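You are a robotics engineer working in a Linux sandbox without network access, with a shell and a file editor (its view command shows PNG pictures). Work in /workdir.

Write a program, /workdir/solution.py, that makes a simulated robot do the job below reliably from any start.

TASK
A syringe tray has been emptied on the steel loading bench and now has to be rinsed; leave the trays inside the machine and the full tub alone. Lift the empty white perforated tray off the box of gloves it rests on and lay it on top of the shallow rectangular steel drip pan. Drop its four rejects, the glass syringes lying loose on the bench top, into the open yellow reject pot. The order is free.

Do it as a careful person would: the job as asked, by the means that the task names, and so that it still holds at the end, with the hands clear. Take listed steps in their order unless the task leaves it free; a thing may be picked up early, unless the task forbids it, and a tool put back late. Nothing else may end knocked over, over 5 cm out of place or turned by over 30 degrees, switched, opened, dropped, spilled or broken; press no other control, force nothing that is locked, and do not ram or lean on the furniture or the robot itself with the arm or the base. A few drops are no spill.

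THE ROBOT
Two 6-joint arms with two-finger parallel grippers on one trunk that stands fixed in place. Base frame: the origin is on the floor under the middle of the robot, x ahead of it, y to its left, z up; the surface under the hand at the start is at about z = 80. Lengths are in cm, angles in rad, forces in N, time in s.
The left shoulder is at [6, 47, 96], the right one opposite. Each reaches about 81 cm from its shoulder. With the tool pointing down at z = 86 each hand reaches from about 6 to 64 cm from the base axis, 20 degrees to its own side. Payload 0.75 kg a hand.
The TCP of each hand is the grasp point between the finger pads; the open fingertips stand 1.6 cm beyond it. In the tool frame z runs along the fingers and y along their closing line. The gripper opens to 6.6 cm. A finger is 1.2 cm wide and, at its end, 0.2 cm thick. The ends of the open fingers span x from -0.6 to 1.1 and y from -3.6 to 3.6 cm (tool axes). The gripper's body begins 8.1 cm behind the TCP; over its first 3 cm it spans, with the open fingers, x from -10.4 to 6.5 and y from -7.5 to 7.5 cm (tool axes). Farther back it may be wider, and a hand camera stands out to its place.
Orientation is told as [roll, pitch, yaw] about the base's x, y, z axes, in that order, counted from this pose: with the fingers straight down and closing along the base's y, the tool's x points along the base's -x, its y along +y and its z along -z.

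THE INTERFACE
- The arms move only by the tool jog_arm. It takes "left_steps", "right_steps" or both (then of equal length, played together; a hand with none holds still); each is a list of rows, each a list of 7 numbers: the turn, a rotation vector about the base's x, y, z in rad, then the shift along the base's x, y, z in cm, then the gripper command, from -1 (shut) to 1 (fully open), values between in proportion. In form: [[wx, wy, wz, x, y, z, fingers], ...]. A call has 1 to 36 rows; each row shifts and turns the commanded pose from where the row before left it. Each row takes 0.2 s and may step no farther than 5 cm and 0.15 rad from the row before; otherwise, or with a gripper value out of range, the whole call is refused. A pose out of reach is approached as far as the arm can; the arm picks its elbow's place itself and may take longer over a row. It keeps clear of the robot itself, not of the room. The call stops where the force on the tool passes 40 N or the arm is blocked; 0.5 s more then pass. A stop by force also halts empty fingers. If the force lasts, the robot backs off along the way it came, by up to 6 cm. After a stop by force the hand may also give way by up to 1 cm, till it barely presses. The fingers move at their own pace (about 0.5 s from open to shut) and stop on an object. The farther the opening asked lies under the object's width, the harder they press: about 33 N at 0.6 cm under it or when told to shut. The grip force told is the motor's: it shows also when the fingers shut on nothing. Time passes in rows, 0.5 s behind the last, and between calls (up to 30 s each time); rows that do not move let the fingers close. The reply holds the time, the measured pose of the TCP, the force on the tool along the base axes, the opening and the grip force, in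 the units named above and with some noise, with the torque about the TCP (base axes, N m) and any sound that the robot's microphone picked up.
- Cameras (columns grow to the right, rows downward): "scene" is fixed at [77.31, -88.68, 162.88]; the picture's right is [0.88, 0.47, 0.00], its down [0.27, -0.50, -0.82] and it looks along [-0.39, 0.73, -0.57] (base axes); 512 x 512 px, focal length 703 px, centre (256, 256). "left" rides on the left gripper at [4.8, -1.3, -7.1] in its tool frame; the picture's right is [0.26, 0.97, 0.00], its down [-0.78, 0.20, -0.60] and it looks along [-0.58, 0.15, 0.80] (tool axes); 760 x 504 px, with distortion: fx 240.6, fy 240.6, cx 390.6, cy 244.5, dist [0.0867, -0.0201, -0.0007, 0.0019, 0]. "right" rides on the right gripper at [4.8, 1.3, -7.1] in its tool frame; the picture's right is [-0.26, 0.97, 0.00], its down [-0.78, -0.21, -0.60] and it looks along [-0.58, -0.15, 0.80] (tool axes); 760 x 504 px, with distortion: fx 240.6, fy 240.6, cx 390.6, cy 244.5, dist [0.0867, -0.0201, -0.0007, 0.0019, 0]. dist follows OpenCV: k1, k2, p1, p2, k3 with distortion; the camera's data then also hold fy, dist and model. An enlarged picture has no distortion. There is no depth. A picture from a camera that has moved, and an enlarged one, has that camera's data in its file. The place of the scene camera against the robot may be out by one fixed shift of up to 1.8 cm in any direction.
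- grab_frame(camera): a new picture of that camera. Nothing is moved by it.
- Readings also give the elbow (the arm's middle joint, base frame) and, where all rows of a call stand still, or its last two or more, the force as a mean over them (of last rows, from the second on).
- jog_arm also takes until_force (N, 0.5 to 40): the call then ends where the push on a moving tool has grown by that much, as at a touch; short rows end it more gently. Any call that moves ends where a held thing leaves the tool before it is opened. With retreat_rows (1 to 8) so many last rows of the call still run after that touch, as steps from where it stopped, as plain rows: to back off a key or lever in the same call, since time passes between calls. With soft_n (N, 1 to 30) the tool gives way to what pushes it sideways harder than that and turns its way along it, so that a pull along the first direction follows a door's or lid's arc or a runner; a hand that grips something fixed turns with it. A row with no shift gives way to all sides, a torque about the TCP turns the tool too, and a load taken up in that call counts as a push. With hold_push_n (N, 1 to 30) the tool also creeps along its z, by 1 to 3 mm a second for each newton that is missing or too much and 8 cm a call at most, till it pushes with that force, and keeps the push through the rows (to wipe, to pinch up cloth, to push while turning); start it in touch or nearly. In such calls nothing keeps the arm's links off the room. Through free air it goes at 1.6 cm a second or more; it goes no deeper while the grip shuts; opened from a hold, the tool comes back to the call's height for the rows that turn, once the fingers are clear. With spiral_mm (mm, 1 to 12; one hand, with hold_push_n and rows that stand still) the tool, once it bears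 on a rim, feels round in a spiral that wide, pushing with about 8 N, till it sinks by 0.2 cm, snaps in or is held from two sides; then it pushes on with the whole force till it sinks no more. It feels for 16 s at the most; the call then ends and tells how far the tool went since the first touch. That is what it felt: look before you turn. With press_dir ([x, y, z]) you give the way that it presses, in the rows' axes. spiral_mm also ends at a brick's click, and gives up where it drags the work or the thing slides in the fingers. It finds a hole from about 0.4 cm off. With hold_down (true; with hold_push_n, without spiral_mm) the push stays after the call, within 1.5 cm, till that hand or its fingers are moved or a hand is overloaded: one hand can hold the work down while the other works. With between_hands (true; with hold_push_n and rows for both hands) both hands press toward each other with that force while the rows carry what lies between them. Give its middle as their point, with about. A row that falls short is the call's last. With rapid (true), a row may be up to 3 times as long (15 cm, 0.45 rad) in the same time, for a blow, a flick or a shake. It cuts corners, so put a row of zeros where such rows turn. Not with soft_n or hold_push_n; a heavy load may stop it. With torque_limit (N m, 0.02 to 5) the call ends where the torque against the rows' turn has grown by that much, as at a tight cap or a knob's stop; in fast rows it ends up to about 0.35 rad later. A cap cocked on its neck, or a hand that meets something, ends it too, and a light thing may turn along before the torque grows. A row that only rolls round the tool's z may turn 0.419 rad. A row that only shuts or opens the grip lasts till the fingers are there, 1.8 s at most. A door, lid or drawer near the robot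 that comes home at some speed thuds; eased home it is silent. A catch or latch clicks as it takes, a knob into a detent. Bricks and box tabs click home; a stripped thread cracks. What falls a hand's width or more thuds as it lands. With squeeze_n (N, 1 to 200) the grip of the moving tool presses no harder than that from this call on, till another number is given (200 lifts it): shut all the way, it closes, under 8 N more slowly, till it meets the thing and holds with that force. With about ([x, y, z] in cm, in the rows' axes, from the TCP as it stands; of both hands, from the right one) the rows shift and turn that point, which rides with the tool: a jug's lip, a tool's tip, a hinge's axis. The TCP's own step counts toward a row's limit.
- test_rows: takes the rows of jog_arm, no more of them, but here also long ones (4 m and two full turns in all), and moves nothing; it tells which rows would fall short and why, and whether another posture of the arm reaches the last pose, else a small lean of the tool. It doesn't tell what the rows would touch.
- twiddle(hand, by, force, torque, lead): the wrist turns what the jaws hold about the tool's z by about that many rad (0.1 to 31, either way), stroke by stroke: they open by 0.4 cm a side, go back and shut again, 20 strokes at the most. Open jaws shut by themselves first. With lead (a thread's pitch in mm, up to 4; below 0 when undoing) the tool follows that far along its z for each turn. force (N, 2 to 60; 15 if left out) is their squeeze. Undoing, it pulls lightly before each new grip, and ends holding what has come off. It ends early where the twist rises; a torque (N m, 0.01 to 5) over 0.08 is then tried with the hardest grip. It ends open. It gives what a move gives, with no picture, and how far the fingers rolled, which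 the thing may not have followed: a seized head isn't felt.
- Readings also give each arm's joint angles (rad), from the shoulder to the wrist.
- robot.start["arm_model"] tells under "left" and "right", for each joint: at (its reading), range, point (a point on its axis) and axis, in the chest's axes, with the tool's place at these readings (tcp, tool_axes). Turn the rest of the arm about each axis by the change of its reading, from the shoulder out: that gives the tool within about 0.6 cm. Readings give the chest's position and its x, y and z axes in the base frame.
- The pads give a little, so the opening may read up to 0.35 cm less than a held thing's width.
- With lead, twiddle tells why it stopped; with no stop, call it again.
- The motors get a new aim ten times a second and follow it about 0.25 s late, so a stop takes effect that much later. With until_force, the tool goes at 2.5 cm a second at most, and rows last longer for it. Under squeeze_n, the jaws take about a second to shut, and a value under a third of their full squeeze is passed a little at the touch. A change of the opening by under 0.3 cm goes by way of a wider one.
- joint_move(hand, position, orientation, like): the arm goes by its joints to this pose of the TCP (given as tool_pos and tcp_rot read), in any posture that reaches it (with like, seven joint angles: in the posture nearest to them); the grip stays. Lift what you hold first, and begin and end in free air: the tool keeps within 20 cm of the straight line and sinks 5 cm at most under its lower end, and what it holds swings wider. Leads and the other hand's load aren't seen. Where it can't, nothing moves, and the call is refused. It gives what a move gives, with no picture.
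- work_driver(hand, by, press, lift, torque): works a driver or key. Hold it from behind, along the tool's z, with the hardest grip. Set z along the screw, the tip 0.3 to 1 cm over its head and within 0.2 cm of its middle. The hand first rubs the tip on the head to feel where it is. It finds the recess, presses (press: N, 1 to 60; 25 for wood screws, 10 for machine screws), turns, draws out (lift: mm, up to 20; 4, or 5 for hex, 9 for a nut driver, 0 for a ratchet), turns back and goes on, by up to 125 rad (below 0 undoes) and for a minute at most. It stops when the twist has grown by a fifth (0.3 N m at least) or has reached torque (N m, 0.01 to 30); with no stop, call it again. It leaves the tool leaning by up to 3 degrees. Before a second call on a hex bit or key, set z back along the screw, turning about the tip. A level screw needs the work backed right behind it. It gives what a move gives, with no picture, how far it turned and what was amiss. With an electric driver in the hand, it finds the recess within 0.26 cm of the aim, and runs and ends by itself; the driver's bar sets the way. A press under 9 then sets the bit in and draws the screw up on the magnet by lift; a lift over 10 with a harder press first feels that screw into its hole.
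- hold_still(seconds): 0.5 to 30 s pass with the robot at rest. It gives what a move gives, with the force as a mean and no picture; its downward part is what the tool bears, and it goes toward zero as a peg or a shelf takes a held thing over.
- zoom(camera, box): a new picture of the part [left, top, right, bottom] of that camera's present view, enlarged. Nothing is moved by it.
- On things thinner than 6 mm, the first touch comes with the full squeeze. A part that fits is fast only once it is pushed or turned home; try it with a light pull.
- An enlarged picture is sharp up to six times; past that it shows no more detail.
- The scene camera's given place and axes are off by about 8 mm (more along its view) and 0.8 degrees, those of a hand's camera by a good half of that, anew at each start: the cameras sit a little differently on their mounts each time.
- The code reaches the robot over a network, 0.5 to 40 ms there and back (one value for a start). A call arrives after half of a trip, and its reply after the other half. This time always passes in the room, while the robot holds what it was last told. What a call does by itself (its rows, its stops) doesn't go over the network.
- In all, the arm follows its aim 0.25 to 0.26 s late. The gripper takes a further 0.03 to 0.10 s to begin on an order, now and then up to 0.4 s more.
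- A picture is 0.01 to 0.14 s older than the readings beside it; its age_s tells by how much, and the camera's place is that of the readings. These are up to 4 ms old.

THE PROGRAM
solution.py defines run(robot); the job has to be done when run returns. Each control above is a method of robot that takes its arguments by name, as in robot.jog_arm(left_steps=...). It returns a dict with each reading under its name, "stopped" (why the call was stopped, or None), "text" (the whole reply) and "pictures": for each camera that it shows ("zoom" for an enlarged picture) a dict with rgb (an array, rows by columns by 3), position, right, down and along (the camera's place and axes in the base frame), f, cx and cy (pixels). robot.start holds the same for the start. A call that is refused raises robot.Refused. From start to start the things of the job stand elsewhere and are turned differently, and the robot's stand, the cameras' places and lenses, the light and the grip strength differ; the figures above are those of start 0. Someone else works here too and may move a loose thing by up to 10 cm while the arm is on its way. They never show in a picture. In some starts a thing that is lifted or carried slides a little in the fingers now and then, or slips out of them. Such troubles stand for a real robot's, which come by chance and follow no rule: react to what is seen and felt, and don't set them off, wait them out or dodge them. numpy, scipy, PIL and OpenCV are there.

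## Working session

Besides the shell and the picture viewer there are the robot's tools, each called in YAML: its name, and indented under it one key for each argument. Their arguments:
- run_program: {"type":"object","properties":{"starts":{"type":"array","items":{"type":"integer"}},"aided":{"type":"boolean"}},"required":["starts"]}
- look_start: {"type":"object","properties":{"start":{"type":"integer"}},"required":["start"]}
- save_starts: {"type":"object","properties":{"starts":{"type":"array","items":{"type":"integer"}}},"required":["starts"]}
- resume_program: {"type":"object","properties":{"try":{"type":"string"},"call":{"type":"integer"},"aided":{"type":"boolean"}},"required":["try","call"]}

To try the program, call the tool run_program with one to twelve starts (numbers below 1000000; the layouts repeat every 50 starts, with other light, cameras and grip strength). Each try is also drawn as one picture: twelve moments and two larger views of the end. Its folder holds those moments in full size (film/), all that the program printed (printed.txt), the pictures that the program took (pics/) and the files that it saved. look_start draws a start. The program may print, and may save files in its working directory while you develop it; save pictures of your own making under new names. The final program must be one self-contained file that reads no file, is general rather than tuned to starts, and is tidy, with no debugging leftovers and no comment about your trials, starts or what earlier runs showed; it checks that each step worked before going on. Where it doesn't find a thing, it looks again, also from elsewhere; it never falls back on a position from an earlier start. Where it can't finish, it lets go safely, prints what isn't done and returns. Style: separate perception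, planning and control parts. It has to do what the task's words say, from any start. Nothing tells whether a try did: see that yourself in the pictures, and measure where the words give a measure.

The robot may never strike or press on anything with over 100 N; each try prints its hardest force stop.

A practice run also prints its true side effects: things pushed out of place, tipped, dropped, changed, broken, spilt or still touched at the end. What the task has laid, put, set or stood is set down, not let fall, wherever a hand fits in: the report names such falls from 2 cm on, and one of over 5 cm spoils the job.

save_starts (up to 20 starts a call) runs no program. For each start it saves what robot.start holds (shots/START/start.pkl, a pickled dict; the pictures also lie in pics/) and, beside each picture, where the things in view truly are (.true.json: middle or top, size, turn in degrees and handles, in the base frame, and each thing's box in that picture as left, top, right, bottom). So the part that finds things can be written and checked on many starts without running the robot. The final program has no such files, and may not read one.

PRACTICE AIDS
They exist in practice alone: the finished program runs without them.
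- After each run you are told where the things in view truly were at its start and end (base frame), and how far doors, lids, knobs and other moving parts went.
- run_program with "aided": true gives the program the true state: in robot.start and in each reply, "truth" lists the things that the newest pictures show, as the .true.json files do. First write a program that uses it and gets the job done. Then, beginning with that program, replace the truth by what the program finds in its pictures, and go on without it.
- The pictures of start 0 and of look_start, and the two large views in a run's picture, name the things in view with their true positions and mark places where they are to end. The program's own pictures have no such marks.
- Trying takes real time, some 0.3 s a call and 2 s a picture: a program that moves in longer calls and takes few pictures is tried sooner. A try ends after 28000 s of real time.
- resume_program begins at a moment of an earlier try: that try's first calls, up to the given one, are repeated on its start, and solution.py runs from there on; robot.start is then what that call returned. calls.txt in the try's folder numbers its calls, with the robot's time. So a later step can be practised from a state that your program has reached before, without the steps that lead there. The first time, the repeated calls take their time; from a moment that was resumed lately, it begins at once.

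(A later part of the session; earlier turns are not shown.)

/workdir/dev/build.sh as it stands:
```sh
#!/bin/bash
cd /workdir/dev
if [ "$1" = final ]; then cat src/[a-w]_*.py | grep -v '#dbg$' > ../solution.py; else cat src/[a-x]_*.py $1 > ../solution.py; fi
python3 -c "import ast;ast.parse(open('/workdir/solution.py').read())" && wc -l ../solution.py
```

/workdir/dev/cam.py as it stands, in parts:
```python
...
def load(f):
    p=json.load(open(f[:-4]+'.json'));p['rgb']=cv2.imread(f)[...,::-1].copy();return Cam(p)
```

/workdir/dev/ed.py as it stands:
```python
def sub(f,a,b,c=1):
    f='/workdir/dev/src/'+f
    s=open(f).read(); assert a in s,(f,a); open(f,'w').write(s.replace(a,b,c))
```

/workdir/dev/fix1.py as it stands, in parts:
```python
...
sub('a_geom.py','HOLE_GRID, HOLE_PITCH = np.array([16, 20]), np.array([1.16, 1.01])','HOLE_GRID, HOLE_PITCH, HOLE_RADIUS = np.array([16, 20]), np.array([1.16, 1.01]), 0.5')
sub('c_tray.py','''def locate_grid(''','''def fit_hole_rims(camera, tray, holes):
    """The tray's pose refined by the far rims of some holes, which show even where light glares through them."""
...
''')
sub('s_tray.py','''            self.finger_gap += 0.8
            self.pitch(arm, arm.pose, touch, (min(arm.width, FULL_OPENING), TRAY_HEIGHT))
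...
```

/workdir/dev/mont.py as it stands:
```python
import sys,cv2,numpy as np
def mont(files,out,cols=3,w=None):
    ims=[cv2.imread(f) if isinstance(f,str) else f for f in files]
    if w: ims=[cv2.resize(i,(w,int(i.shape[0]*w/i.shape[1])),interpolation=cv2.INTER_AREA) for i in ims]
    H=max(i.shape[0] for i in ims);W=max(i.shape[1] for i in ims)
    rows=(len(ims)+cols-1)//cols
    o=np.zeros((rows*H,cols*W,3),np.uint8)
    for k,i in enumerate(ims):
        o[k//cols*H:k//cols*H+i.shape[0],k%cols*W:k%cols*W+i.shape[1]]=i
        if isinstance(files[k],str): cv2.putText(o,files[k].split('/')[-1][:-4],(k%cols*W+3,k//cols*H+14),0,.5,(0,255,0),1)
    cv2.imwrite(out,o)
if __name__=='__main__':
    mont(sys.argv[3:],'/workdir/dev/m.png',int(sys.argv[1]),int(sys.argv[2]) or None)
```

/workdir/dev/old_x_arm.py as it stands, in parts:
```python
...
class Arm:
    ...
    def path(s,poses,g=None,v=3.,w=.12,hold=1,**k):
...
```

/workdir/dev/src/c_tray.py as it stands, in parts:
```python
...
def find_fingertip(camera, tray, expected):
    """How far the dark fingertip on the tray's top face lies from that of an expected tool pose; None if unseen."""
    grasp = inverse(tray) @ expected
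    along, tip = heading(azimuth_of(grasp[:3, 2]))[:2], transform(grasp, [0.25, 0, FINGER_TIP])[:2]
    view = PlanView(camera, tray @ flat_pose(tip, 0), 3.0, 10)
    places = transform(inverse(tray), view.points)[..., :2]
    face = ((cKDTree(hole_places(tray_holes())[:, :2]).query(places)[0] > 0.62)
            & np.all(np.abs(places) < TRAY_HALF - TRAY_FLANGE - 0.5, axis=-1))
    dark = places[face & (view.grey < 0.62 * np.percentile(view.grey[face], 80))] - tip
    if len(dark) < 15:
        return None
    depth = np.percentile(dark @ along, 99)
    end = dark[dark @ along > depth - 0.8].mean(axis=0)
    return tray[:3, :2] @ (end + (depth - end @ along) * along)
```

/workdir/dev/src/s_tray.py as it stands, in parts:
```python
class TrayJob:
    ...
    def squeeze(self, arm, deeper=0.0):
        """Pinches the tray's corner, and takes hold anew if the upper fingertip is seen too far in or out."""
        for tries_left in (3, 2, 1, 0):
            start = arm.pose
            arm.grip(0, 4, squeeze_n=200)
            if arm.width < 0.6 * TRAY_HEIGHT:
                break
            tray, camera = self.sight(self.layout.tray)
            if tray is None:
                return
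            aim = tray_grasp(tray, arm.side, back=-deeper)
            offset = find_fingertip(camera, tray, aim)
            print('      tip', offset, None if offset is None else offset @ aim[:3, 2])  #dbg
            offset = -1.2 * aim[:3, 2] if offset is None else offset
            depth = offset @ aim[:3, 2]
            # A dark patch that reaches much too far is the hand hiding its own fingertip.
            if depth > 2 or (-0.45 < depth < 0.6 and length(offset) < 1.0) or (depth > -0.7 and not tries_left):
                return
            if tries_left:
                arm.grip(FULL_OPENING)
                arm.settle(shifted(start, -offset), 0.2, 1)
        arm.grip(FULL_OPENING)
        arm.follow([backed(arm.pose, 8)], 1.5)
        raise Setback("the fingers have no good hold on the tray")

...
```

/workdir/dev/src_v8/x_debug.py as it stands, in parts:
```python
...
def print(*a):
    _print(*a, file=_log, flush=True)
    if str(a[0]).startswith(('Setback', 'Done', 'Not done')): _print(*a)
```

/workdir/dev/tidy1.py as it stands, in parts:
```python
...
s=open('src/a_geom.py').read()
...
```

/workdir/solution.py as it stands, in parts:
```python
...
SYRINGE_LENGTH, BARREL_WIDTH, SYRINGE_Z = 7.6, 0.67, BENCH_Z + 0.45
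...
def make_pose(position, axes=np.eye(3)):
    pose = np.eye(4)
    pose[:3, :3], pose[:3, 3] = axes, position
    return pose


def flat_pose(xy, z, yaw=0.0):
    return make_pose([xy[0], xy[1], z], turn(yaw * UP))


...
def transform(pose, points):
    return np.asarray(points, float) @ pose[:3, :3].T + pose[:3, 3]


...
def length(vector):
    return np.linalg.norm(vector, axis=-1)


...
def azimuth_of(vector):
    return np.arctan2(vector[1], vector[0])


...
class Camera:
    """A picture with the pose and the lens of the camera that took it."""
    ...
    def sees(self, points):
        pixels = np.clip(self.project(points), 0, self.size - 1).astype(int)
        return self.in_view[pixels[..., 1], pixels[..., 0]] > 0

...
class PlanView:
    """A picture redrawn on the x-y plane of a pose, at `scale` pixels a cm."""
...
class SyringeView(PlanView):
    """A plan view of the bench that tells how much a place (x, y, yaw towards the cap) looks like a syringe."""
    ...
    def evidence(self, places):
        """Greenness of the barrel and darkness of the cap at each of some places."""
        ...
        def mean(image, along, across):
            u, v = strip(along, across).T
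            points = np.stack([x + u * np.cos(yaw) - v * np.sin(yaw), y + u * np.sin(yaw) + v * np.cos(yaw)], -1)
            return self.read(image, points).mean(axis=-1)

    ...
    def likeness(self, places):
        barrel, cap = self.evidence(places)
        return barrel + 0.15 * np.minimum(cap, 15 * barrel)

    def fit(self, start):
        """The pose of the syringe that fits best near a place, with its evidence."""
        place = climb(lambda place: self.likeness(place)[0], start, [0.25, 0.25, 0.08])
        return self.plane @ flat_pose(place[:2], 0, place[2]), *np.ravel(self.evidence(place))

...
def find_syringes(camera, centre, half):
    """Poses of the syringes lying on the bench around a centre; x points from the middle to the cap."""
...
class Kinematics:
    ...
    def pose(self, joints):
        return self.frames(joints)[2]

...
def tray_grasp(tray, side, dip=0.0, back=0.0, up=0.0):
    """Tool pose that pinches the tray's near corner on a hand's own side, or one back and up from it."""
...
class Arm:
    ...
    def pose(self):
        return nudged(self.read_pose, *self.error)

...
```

```bash
cd /workdir/dev && cat > fix2.py <<'EOF'
from ed import sub
sub('c_tray.py','''    dark = places[face & (view.grey < 0.62 * np.percentile(view.grey[face], 80))] - tip
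    if len(dark) < 15:
        return None
    depth = np.percentile(dark @ along, 99)
''','''    white = np.percentile(PlanView(camera, tray, 8, 5).grey, 75)
    dark = places[face & (view.grey < 0.6 * white)] - tip
    if len(dark) < 15:
        return None
    depth = np.percentile(dark @ along, 99)
    if depth > 2 or len(dark) > 0.27 * face.sum():
        # The hand hides its own fingertip, so all that is known is that the tip lies no farther in.
        return tray[:3, :2] @ (min(depth, 0) * along)
''')
sub('s_tray.py','''            # A dark patch that reaches much too far is the hand hiding its own fingertip.
            if depth > 2 or (-0.45 < depth < 0.6 and length(offset) < 1.0) or (depth > -0.7 and not tries_left):''',
'''            if (-0.45 < depth < 0.6 and length(offset) < 1.0) or (depth > -0.7 and not tries_left):''')
EOF
PYTHONPATH=. python3 fix2.py && ./build.sh final && cat > hide3.py <<'EOF'
import json,sys,glob,numpy as np,cv2,pickle,re
sys.path.insert(0,'/workdir'); sys.dont_write_bytecode=True
from solution import *
import final_v8 as F
np.set_printoptions(precision=2,suppress=True)
def cam(f):
    j=json.load(open(f[:-4]+'.json')); j['rgb']=cv2.imread(f)[...,::-1]; return Camera(j)
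R=pickle.load(open('rim3.pkl','rb'))
D=[]
for run in R:
    for f,_,t,_ in run:
        if 'zoom' in f and t is not None:
            c=cam(f)
            for side in ('left','right'):
                g=tray_grasp(t,side); a=F.find_fingertip(c,t,g); b=find_fingertip(c,t,g)
                if (a is None)!=(b is None): print('none',f[14:],side,a,b)
                elif a is not None and length(b)>0: 
                    D.append(length(a-b))
                    if D[-1]>0.25: print(f[14:],side,a,b)
print(len(D),np.percentile(D,[50,90,99,100]))
EOF
python3 hide3.py
```

```text
1682 ../solution.py
019_start2005/pics/198_zoom.png right [-0.21  1.2  -0.02] [-0.46  1.43 -0.04]
019_start2005/pics/202_zoom.png right [ 0.08  0.86 -0.01] [ 0.03 -0.06  0.  ]
019_start2005/pics/212_zoom.png right [ 0.07  0.73 -0.11] [ 0.09 -0.06 -0.  ]
020_start2005/pics/184_zoom.png right [-1.54  2.42 -0.1 ] [-0.01 -0.1  -0.  ]
020_start2009/pics/158_zoom.png right [-1.36  2.46 -0.14] [-0.19 -0.17  0.02]
024_start2022/pics/135_zoom.png left [0.56 0.03 0.  ] [0.45 0.59 0.01]
none 024_start2022/pics/143_zoom.png left None [0. 0. 0.]
none 024_start2022/pics/149_zoom.png left None [0. 0. 0.]
none 024_start2022/pics/155_zoom.png left None [0. 0. 0.]
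none 024_start2022/pics/161_zoom.png left None [0. 0. 0.]
none 024_start2022/pics/179_zoom.png left None [0. 0. 0.]
024_start2024/pics/161_zoom.png left [-0.41 -0.5   0.01] [-0.32 -0.05  0.02]
024_start2024/pics/177_zoom.png left [-0.4  -0.5  -0.02] [-0.36 -0.08  0.01]
650 [0.   0.02 0.39 2.95]
```

```bash
cd /workdir/dev && ./build.sh final && python3 unused.py && awk 'length>120 {print FNR": "length": "$0}' ../solution.py; cp -r src src_v9; cp ../solution.py final_v9.py
```

```text
1682 ../solution.py
never loaded: ['_']
undefined: set()
no docstring: ['__init__', '__init__', '__init__', '__init__', '__init__', '__init__', '__init__']
```

run_program:
  starts: [2021,2022,2024,2031,2032,2033,2034,2035,2036,2037,2038,2039]
  aided: false

```text
start 2021: the program ran to its end; ended at 311 s after 185 calls; force stops 0; side effects: none; picture: runs/025_start2021/film.png
truly, at the start (base frame, cm): empty syringe tray middle [52.0, 23.0, 87.5], turned -90.0 degrees; steel drip pan middle [59.5, 3.6, 81.4], turned 102.0 degrees; sound sample syringe middle [25.9, -3.0, 80.5], turned -90.0 degrees; reject pot middle [29.8, 10.1, 85.9], turned -48.0 degrees; sound sample syringe middle [25.9, -8.0, 80.5], turned -90.0 degrees; sound sample syringe middle [25.9, -13.0, 80.5], turned -90.0 degrees; cracked sample syringe middle [25.9, -18.0, 80.5], turned -90.0 degrees; tip cap middle [22.5, -13.0, 80.4], turned -90.0 degrees; tip cap middle [22.5, -8.0, 80.4], turned -90.0 degrees; tip cap middle [22.5, -18.0, 80.4], turned -90.0 degrees; tip cap middle [22.5, -3.0, 80.4], turned -90.0 degrees; magnifying glass middle [51.5, 69.5, 80.9], turned -85.0 degrees; sponge middle [51.0, 50.0, 81.6]; batch card middle [63.0, 72.0, 80.0], turned -86.0 degrees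; wiping cloth middle [57.8, 91.8, 80.1]
truly, at the end (base frame, cm): empty syringe tray middle [58.9, 3.1, 83.7], turned -91.0 degrees; steel drip pan middle [59.5, 3.6, 81.4], turned 102.0 degrees; reject pot middle [29.8, 10.2, 85.9], turned -48.0 degrees
truly, parts that move: tare button slides from 0 (shut) to 2 (open) mm: -0 at the start, -0 to -0 on the way, -0 at the end; right bench drawer slides from 0 (shut) to 340 (open) mm: 0 at the start, 0 to 0 on the way, 0 at the end
Setback: the syringe is not where it was seen
Done.

start 2022: the program ran to its end; ended at 271 s after 164 calls; force stops 0; side effects: none; picture: runs/025_start2022/film.png
truly, at the start (base frame, cm): empty syringe tray middle [52.0, 23.0, 87.5], turned -90.0 degrees; steel drip pan middle [45.8, -13.2, 81.4], turned 147.0 degrees; sound sample syringe middle [25.9, -3.0, 80.5], turned -90.0 degrees; reject pot middle [33.3, 8.0, 85.9], turned -93.0 degrees; sound sample syringe middle [25.9, -8.0, 80.5], turned -90.0 degrees; sound sample syringe middle [25.9, -13.0, 80.5], turned -90.0 degrees; cracked sample syringe middle [25.9, -18.0, 80.5], turned -90.0 degrees; tip cap middle [22.5, -18.0, 80.4], turned -90.0 degrees; tip cap middle [22.5, -13.0, 80.4], turned -90.0 degrees; magnifying glass middle [51.5, 69.5, 80.9], turned -85.0 degrees; tip cap middle [22.5, -8.0, 80.4], turned -90.0 degrees; tip cap middle [22.5, -3.0, 80.4], turned -90.0 degrees; sponge middle [51.0, 50.0, 81.6]; batch card middle [63.0, 72.0, 80.0], turned -86.0 degrees; left bench drawer middle [37.8, 69.0, 67.3], slid to 0.0 (shut 0.0, open 34.0); wiping cloth middle [57.8, 91.8, 80.1]
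truly, at the end (base frame, cm): empty syringe tray middle [45.6, -12.7, 83.7], turned -71.0 degrees; steel drip pan middle [45.8, -13.2, 81.4], turned 147.0 degrees; reject pot middle [33.3, 8.1, 85.9], turned -93.0 degrees
truly, parts that move: left bench drawer slides from 0 (shut) to 340 (open) mm: 0 at the start, 0 to 0 on the way, 0 at the end; tare button slides from 0 (shut) to 2 (open) mm: -0 at the start, -0 to -0 on the way, -0 at the end; right bench drawer slides from 0 (shut) to 340 (open) mm: 0 at the start, 0 to 0 on the way, 0 at the end
Done.

start 2024: the program ran to its end; ended at 277 s after 175 calls; force stops 0; side effects: none; picture: runs/025_start2024/film.png
truly, at the start (base frame, cm): empty syringe tray middle [52.0, 23.0, 87.5], turned -90.0 degrees; steel drip pan middle [53.8, -8.7, 81.4], turned 95.0 degrees; sound sample syringe middle [25.9, -3.0, 80.5], turned -90.0 degrees; reject pot middle [30.0, 11.1, 85.9], turned 65.0 degrees; sound sample syringe middle [25.9, -8.0, 80.5], turned -90.0 degrees; sound sample syringe middle [25.9, -13.0, 80.5], turned -90.0 degrees; cracked sample syringe middle [25.9, -18.0, 80.5], turned -90.0 degrees; tip cap middle [22.5, -18.0, 80.4], turned -90.0 degrees; tip cap middle [22.5, -13.0, 80.4], turned -90.0 degrees; tip cap middle [22.5, -8.0, 80.4], turned -90.0 degrees; magnifying glass middle [51.5, 69.5, 80.9], turned -85.0 degrees; tip cap middle [22.5, -3.0, 80.4], turned -90.0 degrees; sponge middle [51.0, 50.0, 81.6]; batch card middle [63.0, 72.0, 80.0], turned -86.0 degrees; wiping cloth middle [57.8, 91.8, 80.1]
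truly, at the end (base frame, cm): empty syringe tray middle [54.1, -8.8, 83.7], turned -114.0 degrees; steel drip pan middle [53.8, -8.7, 81.4], turned 95.0 degrees; reject pot middle [30.0, 11.2, 85.9], turned 65.0 degrees; magnifying glass middle [51.5, 69.5, 80.9], turned -85.0 degrees; sponge middle [51.0, 50.0, 81.6]
truly, parts that move: tare button slides from 0 (shut) to 2 (open) mm: -0 at the start, -0 to -0 on the way, -0 at the end; right bench drawer slides from 0 (shut) to 340 (open) mm: 0 at the start, 0 to 0 on the way, 0 at the end
Done.

start 2031: the program ran to its end; ended at 240 s after 152 calls; force stops 0; side effects: none; picture: runs/025_start2031/film.png
truly, at the start (base frame, cm): empty syringe tray middle [57.0, 23.0, 87.5], turned -90.0 degrees; steel drip pan middle [63.7, -13.4, 81.4], turned -4.0 degrees; sound sample syringe middle [30.9, -3.0, 80.5], turned -90.0 degrees; reject pot middle [33.6, 20.5, 85.9], turned -99.0 degrees; sound sample syringe middle [30.9, -8.0, 80.5], turned -90.0 degrees; sound sample syringe middle [30.9, -13.0, 80.5], turned -90.0 degrees; cracked sample syringe middle [30.9, -18.0, 80.5], turned -90.0 degrees; tip cap middle [27.5, -18.0, 80.4], turned -90.0 degrees; tip cap middle [27.5, -13.0, 80.4], turned -90.0 degrees; tip cap middle [27.5, -8.0, 80.4], turned -90.0 degrees; tip cap middle [27.5, -3.0, 80.4], turned -90.0 degrees; magnifying glass middle [56.5, 69.5, 80.9], turned -85.0 degrees; sponge middle [56.0, 50.0, 81.6]; batch card middle [68.0, 72.0, 80.0], turned -86.0 degrees
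truly, at the end (base frame, cm): empty syringe tray middle [63.1, -13.9, 83.7], turned -86.0 degrees; reject pot middle [33.6, 20.5, 85.9], turned -99.0 degrees; sponge middle [56.0, 50.0, 81.6]; magnifying glass middle [56.5, 69.5, 80.9], turned -85.0 degrees; batch card middle [68.0, 72.0, 80.0], turned -86.0 degrees; box of nitrile gloves middle [57.0, 23.0, 83.3], turned 0.0 degrees; tare button middle [74.4, 39.2, 81.9], slid to -0.0 (shut 0.0, open 0.2)
truly, parts that move: tare button slides from 0 (shut) to 2 (open) mm: -0 at the start, -0 to -0 on the way, -0 at the end; right bench drawer slides from 0 (shut) to 340 (open) mm: 0 at the start, 0 to 0 on the way, 0 at the end; left bench drawer slides from 0 (shut) to 340 (open) mm: 0 at the start, 0 to 0 on the way, 0 at the end
Done.

start 2032: the program ran to its end; ended at 293 s after 181 calls; force stops 0; side effects: none; picture: runs/025_start2032/film.png
truly, at the start (base frame, cm): empty syringe tray middle [52.0, 23.0, 87.5], turned -90.0 degrees; steel drip pan middle [46.8, -14.6, 81.4], turned 78.0 degrees; sound sample syringe middle [25.9, -3.0, 80.5], turned -90.0 degrees; reject pot middle [31.9, 19.3, 85.9], turned 37.0 degrees; sound sample syringe middle [25.9, -8.0, 80.5], turned -90.0 degrees; sound sample syringe middle [25.9, -13.0, 80.5], turned -90.0 degrees; cracked sample syringe middle [25.9, -18.0, 80.5], turned -90.0 degrees; tip cap middle [22.5, -18.0, 80.4], turned -90.0 degrees; tip cap middle [22.5, -13.0, 80.4], turned -90.0 degrees; tip cap middle [22.5, -8.0, 80.4], turned -90.0 degrees; tip cap middle [22.5, -3.0, 80.4], turned -90.0 degrees; box of nitrile gloves middle [52.0, 23.0, 83.3], turned 0.0 degrees
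truly, at the end (base frame, cm): empty syringe tray middle [46.5, -14.9, 83.7], turned -66.0 degrees; steel drip pan middle [46.8, -14.6, 81.4], turned 78.0 degrees; reject pot middle [31.9, 19.4, 85.9], turned 37.0 degrees; sponge middle [51.0, 50.0, 81.6]; magnifying glass middle [51.5, 69.5, 80.9], turned -85.0 degrees
truly, parts that move: left bench drawer slides from 0 (shut) to 340 (open) mm: 0 at the start, 0 to 0 on the way, 0 at the end; tare button slides from 0 (shut) to 2 (open) mm: -0 at the start, -0 to -0 on the way, -0 at the end; right bench drawer slides from 0 (shut) to 340 (open) mm: 0 at the start, 0 to 0 on the way, 0 at the end
Done.

start 2033: the program ran to its end; ended at 269 s after 174 calls; force stops 0; side effects: none; picture: runs/025_start2033/film.png
truly, at the start (base frame, cm): empty syringe tray middle [52.0, 23.0, 87.5], turned -90.0 degrees; steel drip pan middle [47.7, -5.7, 81.4], turned -85.0 degrees; sound sample syringe middle [25.9, -3.0, 80.5], turned -90.0 degrees; reject pot middle [30.3, 19.1, 85.9], turned -161.0 degrees; sound sample syringe middle [25.9, -8.0, 80.5], turned -90.0 degrees; sound sample syringe middle [25.9, -13.0, 80.5], turned -90.0 degrees; cracked sample syringe middle [25.9, -18.0, 80.5], turned -90.0 degrees; tip cap middle [22.5, -13.0, 80.4], turned -90.0 degrees; tip cap middle [22.5, -18.0, 80.4], turned -90.0 degrees; tip cap middle [22.5, -8.0, 80.4], turned -90.0 degrees; tip cap middle [22.5, -3.0, 80.4], turned -90.0 degrees; magnifying glass middle [51.5, 69.5, 80.9], turned -85.0 degrees; sponge middle [51.0, 50.0, 81.6]; batch card middle [63.0, 72.0, 80.0], turned -86.0 degrees; wiping cloth middle [57.8, 91.8, 80.1]; right bench drawer middle [37.8, -19.8,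 67.3], slid to 0.0 (shut 0.0, open 34.0)
truly, at the end (base frame, cm): empty syringe tray middle [47.0, -6.5, 83.7], turned -99.0 degrees; steel drip pan middle [47.7, -5.7, 81.4], turned -85.0 degrees; reject pot middle [30.3, 19.1, 85.9], turned -161.0 degrees; sponge middle [51.0, 50.0, 81.6]
truly, parts that move: right bench drawer slides from 0 (shut) to 340 (open) mm: 0 at the start, 0 to 0 on the way, 0 at the end; tare button slides from 0 (shut) to 2 (open) mm: -0 at the start, -0 to -0 on the way, -0 at the end
Done.

start 2034: the program ran to its end; ended at 267 s after 166 calls; force stops 0; side effects: none; picture: runs/025_start2034/film.png
truly, at the start (base frame, cm): empty syringe tray middle [52.0, 28.0, 87.5], turned -90.0 degrees; steel drip pan middle [47.0, -12.1, 81.4], turned 151.0 degrees; sound sample syringe middle [25.9, 2.0, 80.5], turned -90.0 degrees; reject pot middle [28.8, 16.2, 85.9], turned -113.0 degrees; sound sample syringe middle [25.9, -3.0, 80.5], turned -90.0 degrees; sound sample syringe middle [25.9, -8.0, 80.5], turned -90.0 degrees; cracked sample syringe middle [25.9, -13.0, 80.5], turned -90.0 degrees; tip cap middle [22.5, -8.0, 80.4], turned -90.0 degrees; tip cap middle [22.5, -13.0, 80.4], turned -90.0 degrees; tip cap middle [22.5, -3.0, 80.4], turned -90.0 degrees; tip cap middle [22.5, 2.0, 80.4], turned -90.0 degrees; box of nitrile gloves middle [52.0, 28.0, 83.3], turned 0.0 degrees
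truly, at the end (base frame, cm): empty syringe tray middle [47.2, -12.0, 83.7], turned -77.0 degrees; steel drip pan middle [47.0, -12.1, 81.4], turned 151.0 degrees; reject pot middle [28.9, 16.3, 85.9], turned -113.0 degrees; sponge middle [51.0, 55.0, 81.6]
truly, parts that move: tare button slides from 0 (shut) to 2 (open) mm: -0 at the start, -0 to -0 on the way, -0 at the end; right bench drawer slides from 0 (shut) to 340 (open) mm: 0 at the start, 0 to 0 on the way, 0 at the end
Done.

start 2035: the program ran to its end; ended at 407 s after 209 calls; force stops 0; side effects: none; picture: runs/025_start2035/film.png
truly, at the start (base frame, cm): empty syringe tray middle [57.0, 28.0, 87.5], turned -90.0 degrees; steel drip pan middle [51.8, -11.0, 81.4], turned 46.0 degrees; sound sample syringe middle [30.9, 2.0, 80.5], turned -90.0 degrees; reject pot middle [35.0, 23.1, 85.9], turned -71.0 degrees; sound sample syringe middle [30.9, -3.0, 80.5], turned -90.0 degrees; sound sample syringe middle [30.9, -8.0, 80.5], turned -90.0 degrees; cracked sample syringe middle [30.9, -13.0, 80.5], turned -90.0 degrees; tip cap middle [27.5, -8.0, 80.4], turned -90.0 degrees; tip cap middle [27.5, -13.0, 80.4], turned -90.0 degrees; tip cap middle [27.5, -3.0, 80.4], turned -90.0 degrees; tip cap middle [27.5, 2.0, 80.4], turned -90.0 degrees; box of nitrile gloves middle [57.0, 28.0, 83.3], turned 0.0 degrees
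truly, at the end (base frame, cm): empty syringe tray middle [52.1, -11.4, 83.7], turned -73.0 degrees; steel drip pan middle [51.8, -11.0, 81.4], turned 46.0 degrees; reject pot middle [35.1, 23.0, 85.9], turned -71.0 degrees; sponge middle [56.0, 55.0, 81.6]
truly, parts that move: left bench drawer slides from 0 (shut) to 340 (open) mm: 0 at the start, 0 to 0 on the way, 0 at the end; tare button slides from 0 (shut) to 2 (open) mm: -0 at the start, -0 to -0 on the way, -0 at the end; right bench drawer slides from 0 (shut) to 340 (open) mm: 0 at the start, 0 to 0 on the way, 0 at the end
Setback: the syringe is not where it was seen
Done.

start 2036: the program ran to its end; ended at 273 s after 164 calls; force stops 0; side effects: none; picture: runs/025_start2036/film.png
truly, at the start (base frame, cm): empty syringe tray middle [52.0, 23.0, 87.5], turned -90.0 degrees; steel drip pan middle [48.9, -16.4, 81.4], turned 155.0 degrees; sound sample syringe middle [25.9, -3.0, 80.5], turned -90.0 degrees; reject pot middle [32.1, 8.8, 85.9], turned -171.0 degrees; sound sample syringe middle [25.9, -8.0, 80.5], turned -90.0 degrees; sound sample syringe middle [25.9, -13.0, 80.5], turned -90.0 degrees; cracked sample syringe middle [25.9, -18.0, 80.5], turned -90.0 degrees; tip cap middle [22.5, -18.0, 80.4], turned -90.0 degrees; tip cap middle [22.5, -13.0, 80.4], turned -90.0 degrees; tip cap middle [22.5, -3.0, 80.4], turned -90.0 degrees; tip cap middle [22.5, -8.0, 80.4], turned -90.0 degrees; box of nitrile gloves middle [52.0, 23.0, 83.3], turned 0.0 degrees
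truly, at the end (base frame, cm): empty syringe tray middle [49.1, -16.3, 83.7], turned -78.0 degrees; steel drip pan middle [48.9, -16.4, 81.4], turned 155.0 degrees; reject pot middle [32.1, 8.9, 85.9], turned -171.0 degrees; sponge middle [51.0, 50.0, 81.6]; magnifying glass middle [51.5, 69.5, 80.9], turned -85.0 degrees
truly, parts that move: tare button slides from 0 (shut) to 2 (open) mm: -0 at the start, -0 to -0 on the way, -0 at the end; right bench drawer slides from 0 (shut) to 340 (open) mm: 0 at the start, 0 to 0 on the way, 0 at the end
Done.

start 2037: the program ran to its end; ended at 290 s after 171 calls; force stops 0; side effects: none; picture: runs/025_start2037/film.png
truly, at the start (base frame, cm): empty syringe tray middle [52.0, 18.0, 87.5], turned -90.0 degrees; steel drip pan middle [53.9, -8.7, 81.4], turned -11.0 degrees; sound sample syringe middle [25.9, -8.0, 80.5], turned -90.0 degrees; reject pot middle [27.6, 5.6, 85.9], turned 57.0 degrees; sound sample syringe middle [25.9, -13.0, 80.5], turned -90.0 degrees; sound sample syringe middle [25.9, -18.0, 80.5], turned -90.0 degrees; cracked sample syringe middle [25.9, -23.0, 80.5], turned -90.0 degrees; tip cap middle [22.5, -23.0, 80.4], turned -90.0 degrees; tip cap middle [22.5, -18.0, 80.4], turned -90.0 degrees; tip cap middle [22.5, -13.0, 80.4], turned -90.0 degrees; tip cap middle [22.5, -8.0, 80.4], turned -90.0 degrees; box of nitrile gloves middle [52.0, 18.0, 83.3], turned 0.0 degrees; right bench drawer middle [37.8, -24.8, 67.3], slid to 0.0 (shut 0.0, open 34.0)
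truly, at the end (base frame, cm): empty syringe tray middle [53.7, -9.1, 83.7], turned -85.0 degrees; steel drip pan middle [53.9, -8.7, 81.4], turned -11.0 degrees; reject pot middle [27.6, 5.7, 85.9], turned 57.0 degrees; magnifying glass middle [51.5, 64.5, 80.9], turned -85.0 degrees
truly, parts that move: right bench drawer slides from 0 (shut) to 340 (open) mm: 0 at the start, 0 to 0 on the way, 0 at the end; left bench drawer slides from 0 (shut) to 340 (open) mm: 0 at the start, 0 to 0 on the way, 0 at the end; tare button slides from 0 (shut) to 2 (open) mm: -0 at the start, -0 to -0 on the way, -0 at the end
Done.

start 2038: the program ran to its end; ended at 352 s after 182 calls; force stops 0; side effects: none; picture: runs/025_start2038/film.png
truly, at the start (base frame, cm): empty syringe tray middle [52.0, 28.0, 87.5], turned -90.0 degrees; steel drip pan middle [48.3, -10.2, 81.4], turned 128.0 degrees; sound sample syringe middle [25.9, 2.0, 80.5], turned -90.0 degrees; reject pot middle [31.1, 22.7, 85.9], turned -169.0 degrees; sound sample syringe middle [25.9, -3.0, 80.5], turned -90.0 degrees; sound sample syringe middle [25.9, -8.0, 80.5], turned -90.0 degrees; cracked sample syringe middle [25.9, -13.0, 80.5], turned -90.0 degrees; tip cap middle [22.5, -8.0, 80.4], turned -90.0 degrees; tip cap middle [22.5, -13.0, 80.4], turned -90.0 degrees; tip cap middle [22.5, -3.0, 80.4], turned -90.0 degrees; tip cap middle [22.5, 2.0, 80.4], turned -90.0 degrees; box of nitrile gloves middle [52.0, 28.0, 83.3], turned 0.0 degrees; right bench drawer middle [37.8, -14.8, 67.3], slid to 0.0 (shut 0.0, open 34.0)
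truly, at the end (base frame, cm): empty syringe tray middle [48.6, -9.8, 83.7], turned -81.0 degrees; steel drip pan middle [48.3, -10.2, 81.4], turned 128.0 degrees; reject pot middle [31.1, 22.6, 85.9], turned -169.0 degrees; sound sample syringe middle [30.5, 21.2, 81.3], turned 176.0 degrees; sponge middle [51.0, 55.0, 81.6]
truly, parts that move: right bench drawer slides from 0 (shut) to 340 (open) mm: 0 at the start, 0 to 0 on the way, 0 at the end; tare button slides from 0 (shut) to 2 (open) mm: -0 at the start, -0 to -0 on the way, -0 at the end
Setback: no arm can get at the syringes in view
Done.

start 2039: the program ran to its end; ended at 315 s after 188 calls; force stops 0; side effects: none; picture: runs/025_start2039/film.png
truly, at the start (base frame, cm): empty syringe tray middle [52.0, 28.0, 87.5], turned -90.0 degrees; steel drip pan middle [44.9, -9.3, 81.4], turned 135.0 degrees; sound sample syringe middle [25.9, 2.0, 80.5], turned -90.0 degrees; reject pot middle [30.3, 17.7, 85.9], turned 40.0 degrees; sound sample syringe middle [25.9, -3.0, 80.5], turned -90.0 degrees; sound sample syringe middle [25.9, -8.0, 80.5], turned -90.0 degrees; cracked sample syringe middle [25.9, -13.0, 80.5], turned -90.0 degrees; tip cap middle [22.5, -8.0, 80.4], turned -90.0 degrees; tip cap middle [22.5, -13.0, 80.4], turned -90.0 degrees; tip cap middle [22.5, -3.0, 80.4], turned -90.0 degrees; tip cap middle [22.5, 2.0, 80.4], turned -90.0 degrees; magnifying glass middle [51.5, 74.5, 80.9], turned -85.0 degrees; sponge middle [51.0, 55.0, 81.6]; batch card middle [63.0, 77.0, 80.0], turned -86.0 degrees; right bench drawer middle [37.8, -14.8, 67.3], slid to 0.0 (shut 0.0, open 34.0)
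truly, at the end (base frame, cm): empty syringe tray middle [45.2, -9.3, 83.7], turned -74.0 degrees; steel drip pan middle [44.9, -9.3, 81.4], turned 135.0 degrees; reject pot middle [30.3, 17.8, 85.9], turned 40.0 degrees; sponge middle [51.0, 55.0, 81.6]
truly, parts that move: right bench drawer slides from 0 (shut) to 340 (open) mm: 0 at the start, 0 to 0 on the way, 0 at the end; tare button slides from 0 (shut) to 2 (open) mm: -0 at the start, -0 to -0 on the way, -0 at the end
Setback: the syringe is not where it was seen
Setback: the syringe is not where it was seen
Done.
```

```bash
cd /workdir/runs; for s in 2035 2038 2039; do echo $s; ls 025_start$s/pics | grep -E '(left|right).png' | sed 's/.png//' | tr '\n' ' '; echo; done; cat > /workdir/dev/surv.py <<'EOF'
import json,sys,glob,numpy as np,cv2
sys.path.insert(0,'/workdir'); sys.dont_write_bytecode=True
from solution import *
np.set_printoptions(precision=1,suppress=True)
def cam(f):
    j=json.load(open(f[:-4]+'.json')); j['rgb']=cv2.imread(f)[...,::-1]; return Camera(j)
if __name__=='__main__':
  for D in sys.argv[1:]:
    print(D)
    for f in sorted(glob.glob(D+'/pics/*_left.png')+glob.glob(D+'/pics/*_right.png')):
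        c=cam(f); e=c.pose[:3,3]
        if c.pose[2,2]>-0.5 or '000_' in f: continue
        if e[2]>108:
            S=find_syringes(c,e[:2]+[8,0],(16,22))
            v=[SyringeView(c,s,6).evidence([0,0,0]) for s in S]
            print(' ',f.split('/')[-1],e,[(s[:2,3].round(1).tolist(),round(np.degrees(azimuth_of(s[:3,0]))),np.ravel(x).round(3).tolist()) for s,x in zip(S,v)])
        else: print('    ',f.split('/')[-1],e)
EOF
python3 /workdir/dev/surv.py 025_start2035 025_start2038 025_start2039
```

```text
2035
000_left 000_right 008_right 015_left 018_left 029_left 033_left 043_right 050_left 056_right 062_left 064_left 075_left 079_left 088_right 094_left 096_left 105_left 109_left 118_right 123_right 125_right 140_right 143_right 146_right 149_right 153_left 157_left 160_left 169_left 173_left 181_right 193_left 
2038
000_left 000_right 008_right 015_left 018_left 030_left 034_left 044_right 051_left 053_left 067_left 070_left 079_right 085_left 088_left 099_left 104_left 113_right 119_left 122_left 131_left 135_left 143_right 146_right 158_left 175_right 
2039
000_left 000_right 008_right 013_right 016_right 028_right 031_right 039_right 044_right 046_right 057_right 060_right 068_right 073_right 077_right 089_right 092_right 100_right 104_right 106_right 116_right 120_right 130_right 136_right 141_right 145_right 148_right 161_left 179_right 
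025_start2035
  008_right.png [ 21.9  -8.6 110.6] [([29.7, -9.9], 178, [0.05000000074505806, 0.49000000953674316]), ([29.9, -4.9], 178, [0.052000001072883606, 0.4339999854564667]), ([29.6, -14.9], 178, [0.041999999433755875, 0.4659999907016754]), ([30.1, 0.1], 178, [0.03700000047683716, 0.40299999713897705])]
     015_left.png [25.4 -1.  94.8]
     018_left.png [26.8 -0.5 90.4]
  043_right.png [ 21.7  -9.2 111.8] [([29.7, -9.9], 178, [0.050999999046325684, 0.4950000047683716]), ([29.9, -4.9], 178, [0.04899999871850014, 0.41499999165534973]), ([29.5, -14.9], 178, [0.04399999976158142, 0.45399999618530273])]
     050_left.png [31.1 -3.3 94.9]
  056_right.png [ 21.7  -8.9 112. ] [([29.9, -4.9], 178, [0.04899999871850014, 0.43299999833106995]), ([29.8, -9.9], 178, [0.05000000074505806, 0.4869999885559082]), ([29.5, -15.0], 178, [0.039000000804662704, 0.4519999921321869])]
     062_left.png [21.9 -5.7 93. ]
     064_left.png [23.9 -5.6 89. ]
  088_right.png [ 21.7  -8.9 111.8] [([29.8, -9.9], 178, [0.050999999046325684, 0.5019999742507935]), ([29.5, -14.9], 179, [0.04500000178813934, 0.4569999873638153])]
     094_left.png [22.  -7.1 92.3]
     096_left.png [24.  -8.1 89. ]
  118_right.png [ 21.7  -9.1 111.9] [([29.6, -15.0], 178, [0.039000000804662704, 0.4699999988079071])]
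     123_right.png [ 25.2 -13.4  95.3]
     125_right.png [ 25.9 -12.9  90.5]
  140_right.png [ 22.3  -7.8 112.9] []
  143_right.png [ 21.8 -25.3 112.5] []
  146_right.png [ 35.1  -9.2 114.3] []
  149_right.png [ 37.7 -26.4 113.3] []
  153_left.png [ 21.8   8.9 111.4] [([34.0, -0.1], 176, [0.029999999329447746, 0.44600000977516174])]
     157_left.png [26.  -0.6 92.8]
     160_left.png [26.1 -0.7 89.1]
  181_right.png [ 21.7  -9.  111.8] []
025_start2038
  008_right.png [ 21.7  -8.5 111. ] [([26.0, -2.1], -179, [0.04899999871850014, 0.4429999887943268]), ([26.0, -7.0], -179, [0.04100000113248825, 0.44600000977516174]), ([25.9, 2.9], -179, [0.04600000008940697, 0.38600000739097595]), ([26.0, -11.9], -180, [0.035999998450279236, 0.46700000762939453])]
     015_left.png [21.6  1.9 95.5]
     018_left.png [20.3 -0.9 90.5]
  044_right.png [ 21.6  -8.9 112. ] [([26.0, -2.0], -178, [0.04800000041723251, 0.453000009059906]), ([26.1, -11.9], -180, [0.04100000113248825, 0.4169999957084656]), ([26.0, -7.0], -179, [0.0430000014603138, 0.4320000112056732])]
     051_left.png [21.5 -2.8 94.2]
     053_left.png [20.4 -5.8 90.5]
  079_right.png [ 21.7  -8.9 111.9] [([26.1, -7.0], -178, [0.04500000178813934, 0.4300000071525574]), ([26.0, -11.9], -179, [0.03999999910593033, 0.46000000834465027])]
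     085_left.png [21.7 -5.8 94.4]
     088_left.png [20.5 -9.4 90.7]
  113_right.png [ 21.3  -8.5 112. ] [([26.0, -11.9], -180, [0.039000000804662704, 0.40400001406669617])]
     119_left.png [27.4 -6.5 94. ]
     122_left.png [26.9 -9.6 90.6]
  143_right.png [ 21.2  -8.7 112. ] []
  146_right.png [ 21.8  -8.6 111.7] []
025_start2039
  008_right.png [ 22.   -8.6 110.6] [([23.9, -12.6], -179, [0.041999999433755875, 0.42399999499320984]), ([23.8, -7.5], -179, [0.0430000014603138, 0.4300000071525574]), ([23.7, -2.4], -179, [0.04800000041723251, 0.4309999942779541]), ([23.6, 2.7], -180, [0.039000000804662704, 0.40400001406669617])]
     013_right.png [ 19.2 -11.9  95. ]
     016_right.png [ 20.4 -11.9  90.6]
  039_right.png [ 21.5  -8.3 112.2] [([23.5, -2.6], -179, [0.04600000008940697, 0.4169999957084656]), ([23.4, 2.6], -179, [0.0430000014603138, 0.421999990940094]), ([23.6, -7.7], -178, [0.0430000014603138, 0.43700000643730164])]
     044_right.png [19.  -7.  96.7]
     046_right.png [20.4 -6.9 90.7]
  068_right.png [ 21.6  -8.3 112.2] [([23.5, -2.5], -178, [0.05000000074505806, 0.42500001192092896]), ([23.4, 2.6], -180, [0.04399999976158142, 0.4320000112056732]), ([41.6, -16.1], -74, [0.024000000208616257, 0.35899999737739563])]
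     073_right.png [19.1 -2.  96.5]
     077_right.png [20.5 -1.8 90.6]
  100_right.png [ 21.7  -8.3 112.4] [([23.5, 2.6], -179, [0.04600000008940697, 0.4269999861717224]), ([41.7, -16.1], -76, [0.023000000044703484, 0.3569999933242798])]
     104_right.png [18.8  3.1 96.5]
     106_right.png [20.3  3.2 90.7]
  130_right.png [ 21.5  -8.2 112. ] [([41.7, -16.2], -75, [0.024000000208616257, 0.35499998927116394])]
     136_right.png [ 41.7 -21.   96.7]
  141_right.png [ 22.2  -8.1 111.3] [([41.9, -16.1], -77, [0.02199999988079071, 0.33799999952316284])]
     145_right.png [ 41.3 -11.1  96.5]
  148_right.png [ 22.4  -8.7 112.1] []
```

```bash
cd /workdir/runs; python3 /workdir/dev/mont.py 3 520 025_start2035/pics/{140_right,143_right,146_right,153_left,050_left}.png 025_start2039/pics/130_right.png
```

```text
(no output)
```

View /workdir/dev/m.png

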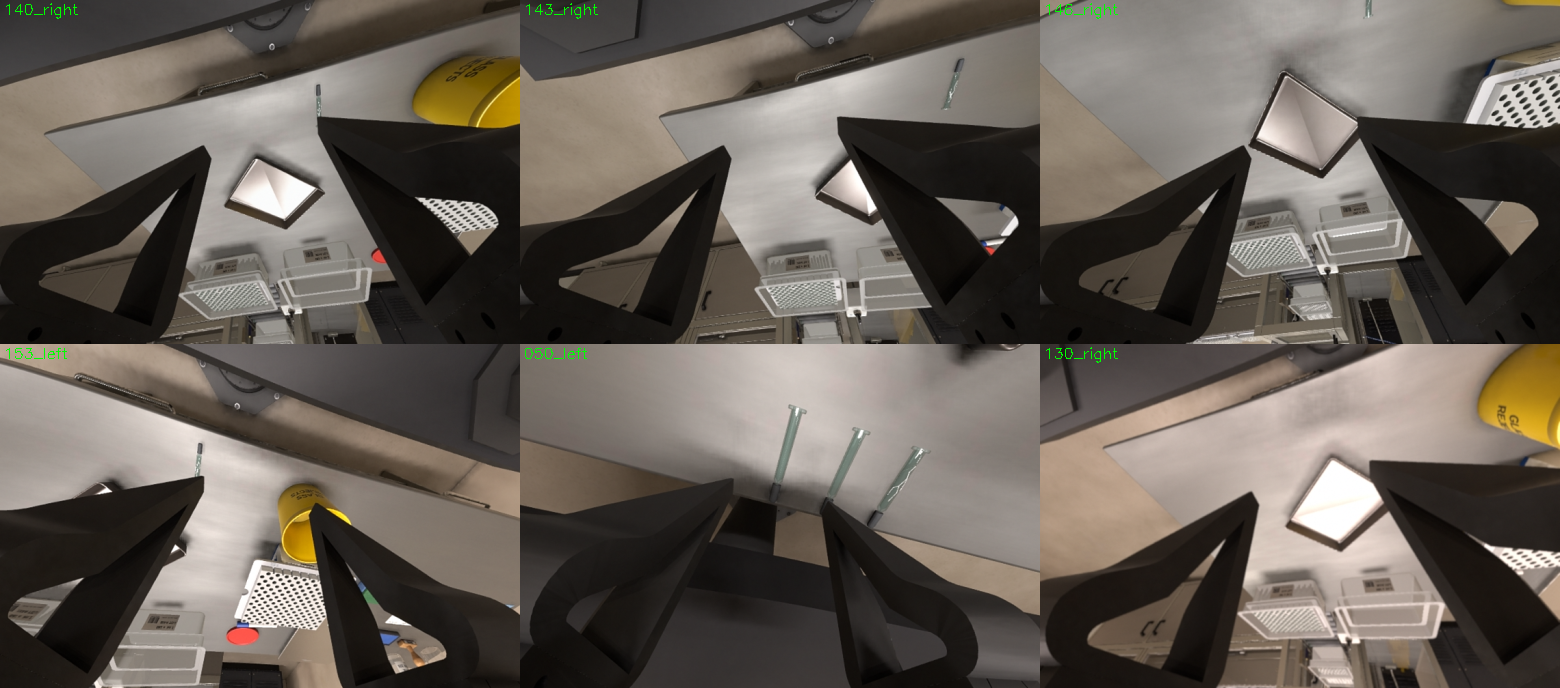

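```bash
cd /workdir/dev && cat > cover.py <<'EOF'
from surv import *
import solution as S
def ev(f,s,reach=4.0):
    c=cam('/workdir/runs/'+f); view=SyringeView(c,s,reach+5,0.03)
    places = np.array(list(itertools.product(np.arange(-reach, reach + 0.1, 0.5), np.arange(-reach, reach + 0.1, 0.25),np.arange(-0.2, 0.21, 0.08))))
    pose, barrel, cap = view.fit(places[np.argmax(view.likeness(places) * (1 - 0.02 * places[:, 1] ** 2))])
    print(f,pose[:2,3],round(np.degrees(azimuth_of(pose[:3,0]))),round(float(barrel),3),round(float(cap),3))
P=lambda x,y,a:flat_pose([x,y],SYRINGE_Z,np.radians(a))
ev('025_start2035/pics/050_left.png',P(29.9,-4.9,178))
ev('024_start2021/pics/104_right.png',P(25.9,-3,180))
ev('025_start2039/pics/136_right.png',P(41.7,-16.2,-75))
ev('025_start2039/pics/145_right.png',P(41.9,-16.1,-77))
# coverage
base={}
for side,f in (('right','025_start2039/pics/130_right.png'),('left','025_start2035/pics/153_left.png')):
    c=cam('/workdir/runs/'+f)
    g=c.rgb.mean(axis=2); m=(g<32).astype(np.uint8); m=cv2.morphologyEx(m,cv2.MORPH_OPEN,np.ones((5,5),np.uint8))
    n,l=cv2.connectedComponents(m); keep=np.isin(l,[x for x in set(l[-3])|set(l[350:,2])|set(l[350:,-3]) if x]); keep=cv2.dilate(keep.astype(np.uint8),np.ones((7,7),np.uint8))
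    c.in_view=c.in_view*(1-keep); base[side]=c
cv2.imwrite('mask.png',np.hstack([base[s].in_view*255 for s in base]))
def mount(side):
    s=1 if side=='right' else -1
    M=np.array([[-0.26*s,0.97,0],[-0.78,-0.205*s,-0.6],[-0.58,-0.15*s,0.8]]).T; u,_,vt=np.linalg.svd(M)
    return make_pose([4.8,1.3*s,-7.1],u@vt)
def coverage(looks,half,off):
    xs,ys=np.arange(24,66,2.),np.arange(-38,39,2.); cnt=np.zeros((len(xs),len(ys),4),int)
    for side in base:
        c=base[side]
        for L in looks(side):
            c.pose=L@mount(side)
            for i,x in enumerate(xs):
                for j,y in enumerate(ys):
                    for k in range(4):
                        pts=transform(P(x,y,45*k),[[u,v,0] for u in (-4.5,-2,0,2,4.5) for v in (-1,1)])
                        cnt[i,j,k]+=c.sees(pts).all() and np.all(np.abs(pts[:,:2]-L[:2,3]-off)<half)
    print('   '+''.join(f'{int(y):<4d}' if j%2==0 else '' for j,y in enumerate(ys)))
    for x,r in zip(xs,cnt.min(axis=2)): print(int(x),' '.join(str(v) if v else '.' for v in r))
if __name__=='__main__':
    coverage(lookouts,(16,22),[4,0])
EOF
python3 cover.py
```

```text
025_start2035/pics/050_left.png [29.5 -4.1] 177 0.103 -0.056
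024_start2021/pics/104_right.png [25.5 -3.8] 178 0.095 0.029
025_start2039/pics/136_right.png [ 44.2 -19.4] -47 0.015 0.344
025_start2039/pics/145_right.png [ 39.8 -14.7] -63 0.015 0.22
   -38 -34 -30 -26 -22 -18 -14 -10 -6  -2  2   6   10  14  18  22  26  30  34  38  
24 1 1 1 1 1 1 2 2 2 2 2 2 2 2 1 1 1 2 2 2 2 2 1 1 1 2 2 2 2 2 2 2 2 1 1 1 1 1 1
26 1 1 1 1 1 1 2 2 2 2 2 2 2 2 2 1 2 2 2 2 2 2 2 1 2 2 2 2 2 2 2 2 2 1 1 1 1 1 1
28 1 1 1 1 1 1 2 2 2 2 2 2 2 2 2 1 2 2 2 2 2 2 2 1 2 2 2 2 2 2 2 2 2 1 1 1 1 1 1
30 . 1 1 1 1 1 1 1 1 2 2 2 2 2 2 1 2 2 2 2 2 2 2 1 2 2 2 2 2 2 2 2 2 1 1 1 1 1 1
32 . . 1 1 1 1 1 1 1 1 2 2 2 2 2 1 2 2 1 1 1 2 2 1 2 2 1 1 1 2 1 1 1 1 1 1 1 1 .
34 . 1 1 1 1 1 2 2 2 2 3 3 2 2 2 2 1 1 1 1 1 2 2 2 1 1 1 2 2 2 2 2 2 1 1 1 1 . .
36 1 1 2 1 1 2 2 2 2 2 3 3 2 2 2 2 1 1 1 1 1 1 2 2 2 2 2 2 2 1 2 2 2 2 1 1 2 1 1
38 1 1 2 2 2 2 3 2 3 2 3 2 2 2 2 2 2 2 2 1 2 2 2 2 2 2 2 2 3 2 2 2 3 2 2 2 2 1 1
40 1 2 2 2 2 2 3 3 3 4 3 3 2 2 2 2 3 3 3 2 2 3 3 2 2 2 2 2 3 3 3 3 3 2 2 2 2 1 1
42 1 1 1 1 2 2 2 2 2 2 2 2 2 2 2 2 2 2 2 2 2 2 2 2 2 2 2 2 2 2 2 2 2 2 2 1 1 1 1
44 1 1 1 1 1 2 2 2 2 2 2 2 2 2 2 2 2 2 2 2 2 2 2 2 2 2 2 2 2 2 2 2 2 2 1 1 1 1 1
46 1 1 1 1 1 1 1 2 2 2 2 2 2 2 1 1 2 2 2 2 2 2 2 1 1 2 2 2 2 2 2 2 2 1 1 1 1 1 1
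48 1 1 1 1 1 1 1 1 2 2 2 2 2 2 1 1 2 2 2 2 2 2 2 1 1 2 2 2 2 2 2 2 2 1 1 1 1 1 1
50 1 1 1 1 1 1 1 1 1 2 2 2 2 2 1 1 2 1 1 2 2 2 2 1 1 2 2 2 2 2 2 1 1 1 1 1 1 1 1
52 1 1 1 1 1 1 1 1 1 2 2 2 2 2 1 1 1 1 1 1 1 2 2 1 1 2 1 1 2 2 1 1 1 1 1 1 1 1 1
54 1 1 1 1 1 1 1 1 1 2 2 2 2 2 1 1 1 1 1 1 1 1 1 1 1 1 1 1 1 1 1 1 1 1 1 1 1 1 1
56 1 1 1 1 1 1 1 1 1 1 1 1 . . 1 1 . . . . . . . . . . . . 1 1 1 1 1 1 1 1 1 1 1
58 . . . . . . . . . . . . . . . . . . . . . . . . . . . . . . . . . . . . . . .
60 . . . . . . . . . . . . . . . . . . . . . . . . . . . . . . . . . . . . . . .
62 . . . . . . . . . . . . . . . . . . . . . . . . . . . . . . . . . . . . . . .
64 . . . . . . . . . . . . . . . . . . . . . . . . . . . . . . . . . . . . . . .
```

```bash
cd /workdir/dev && cat > ov.py <<'EOF'
from surv import *
P=lambda x,y,a:flat_pose([x,y],SYRINGE_Z,np.radians(a))
ims=[]
for f,s in (('025_start2035/pics/050_left.png',P(29.9,-4.9,178)),('024_start2021/pics/104_right.png',P(25.9,-3,180)),('025_start2035/pics/062_left.png',P(29.9,-4.9,178))):
    c=cam('/workdir/runs/'+f); reach=4; view=SyringeView(c,s,reach+5,0.03)
    places = np.array(list(itertools.product(np.arange(-reach, reach + 0.1, 0.5), np.arange(-reach, reach + 0.1, 0.25),np.arange(-0.2, 0.21, 0.08))))
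    pose, barrel, cap = view.fit(places[np.argmax(view.likeness(places) * (1 - 0.02 * places[:, 1] ** 2))])
    v=PlanView(c,pose,6,30); im=np.ascontiguousarray(v.rgb[...,::-1].astype(np.uint8))
    cv2.rectangle(im,(int((6-3.8)*30),int(5.3*30)),(int(9.8*30),int(6.7*30)),(0,0,255),1); ims.append(im)
cv2.imwrite('m.png',np.hstack(ims))
EOF
python3 ov.py
```

```text
(no output)
```

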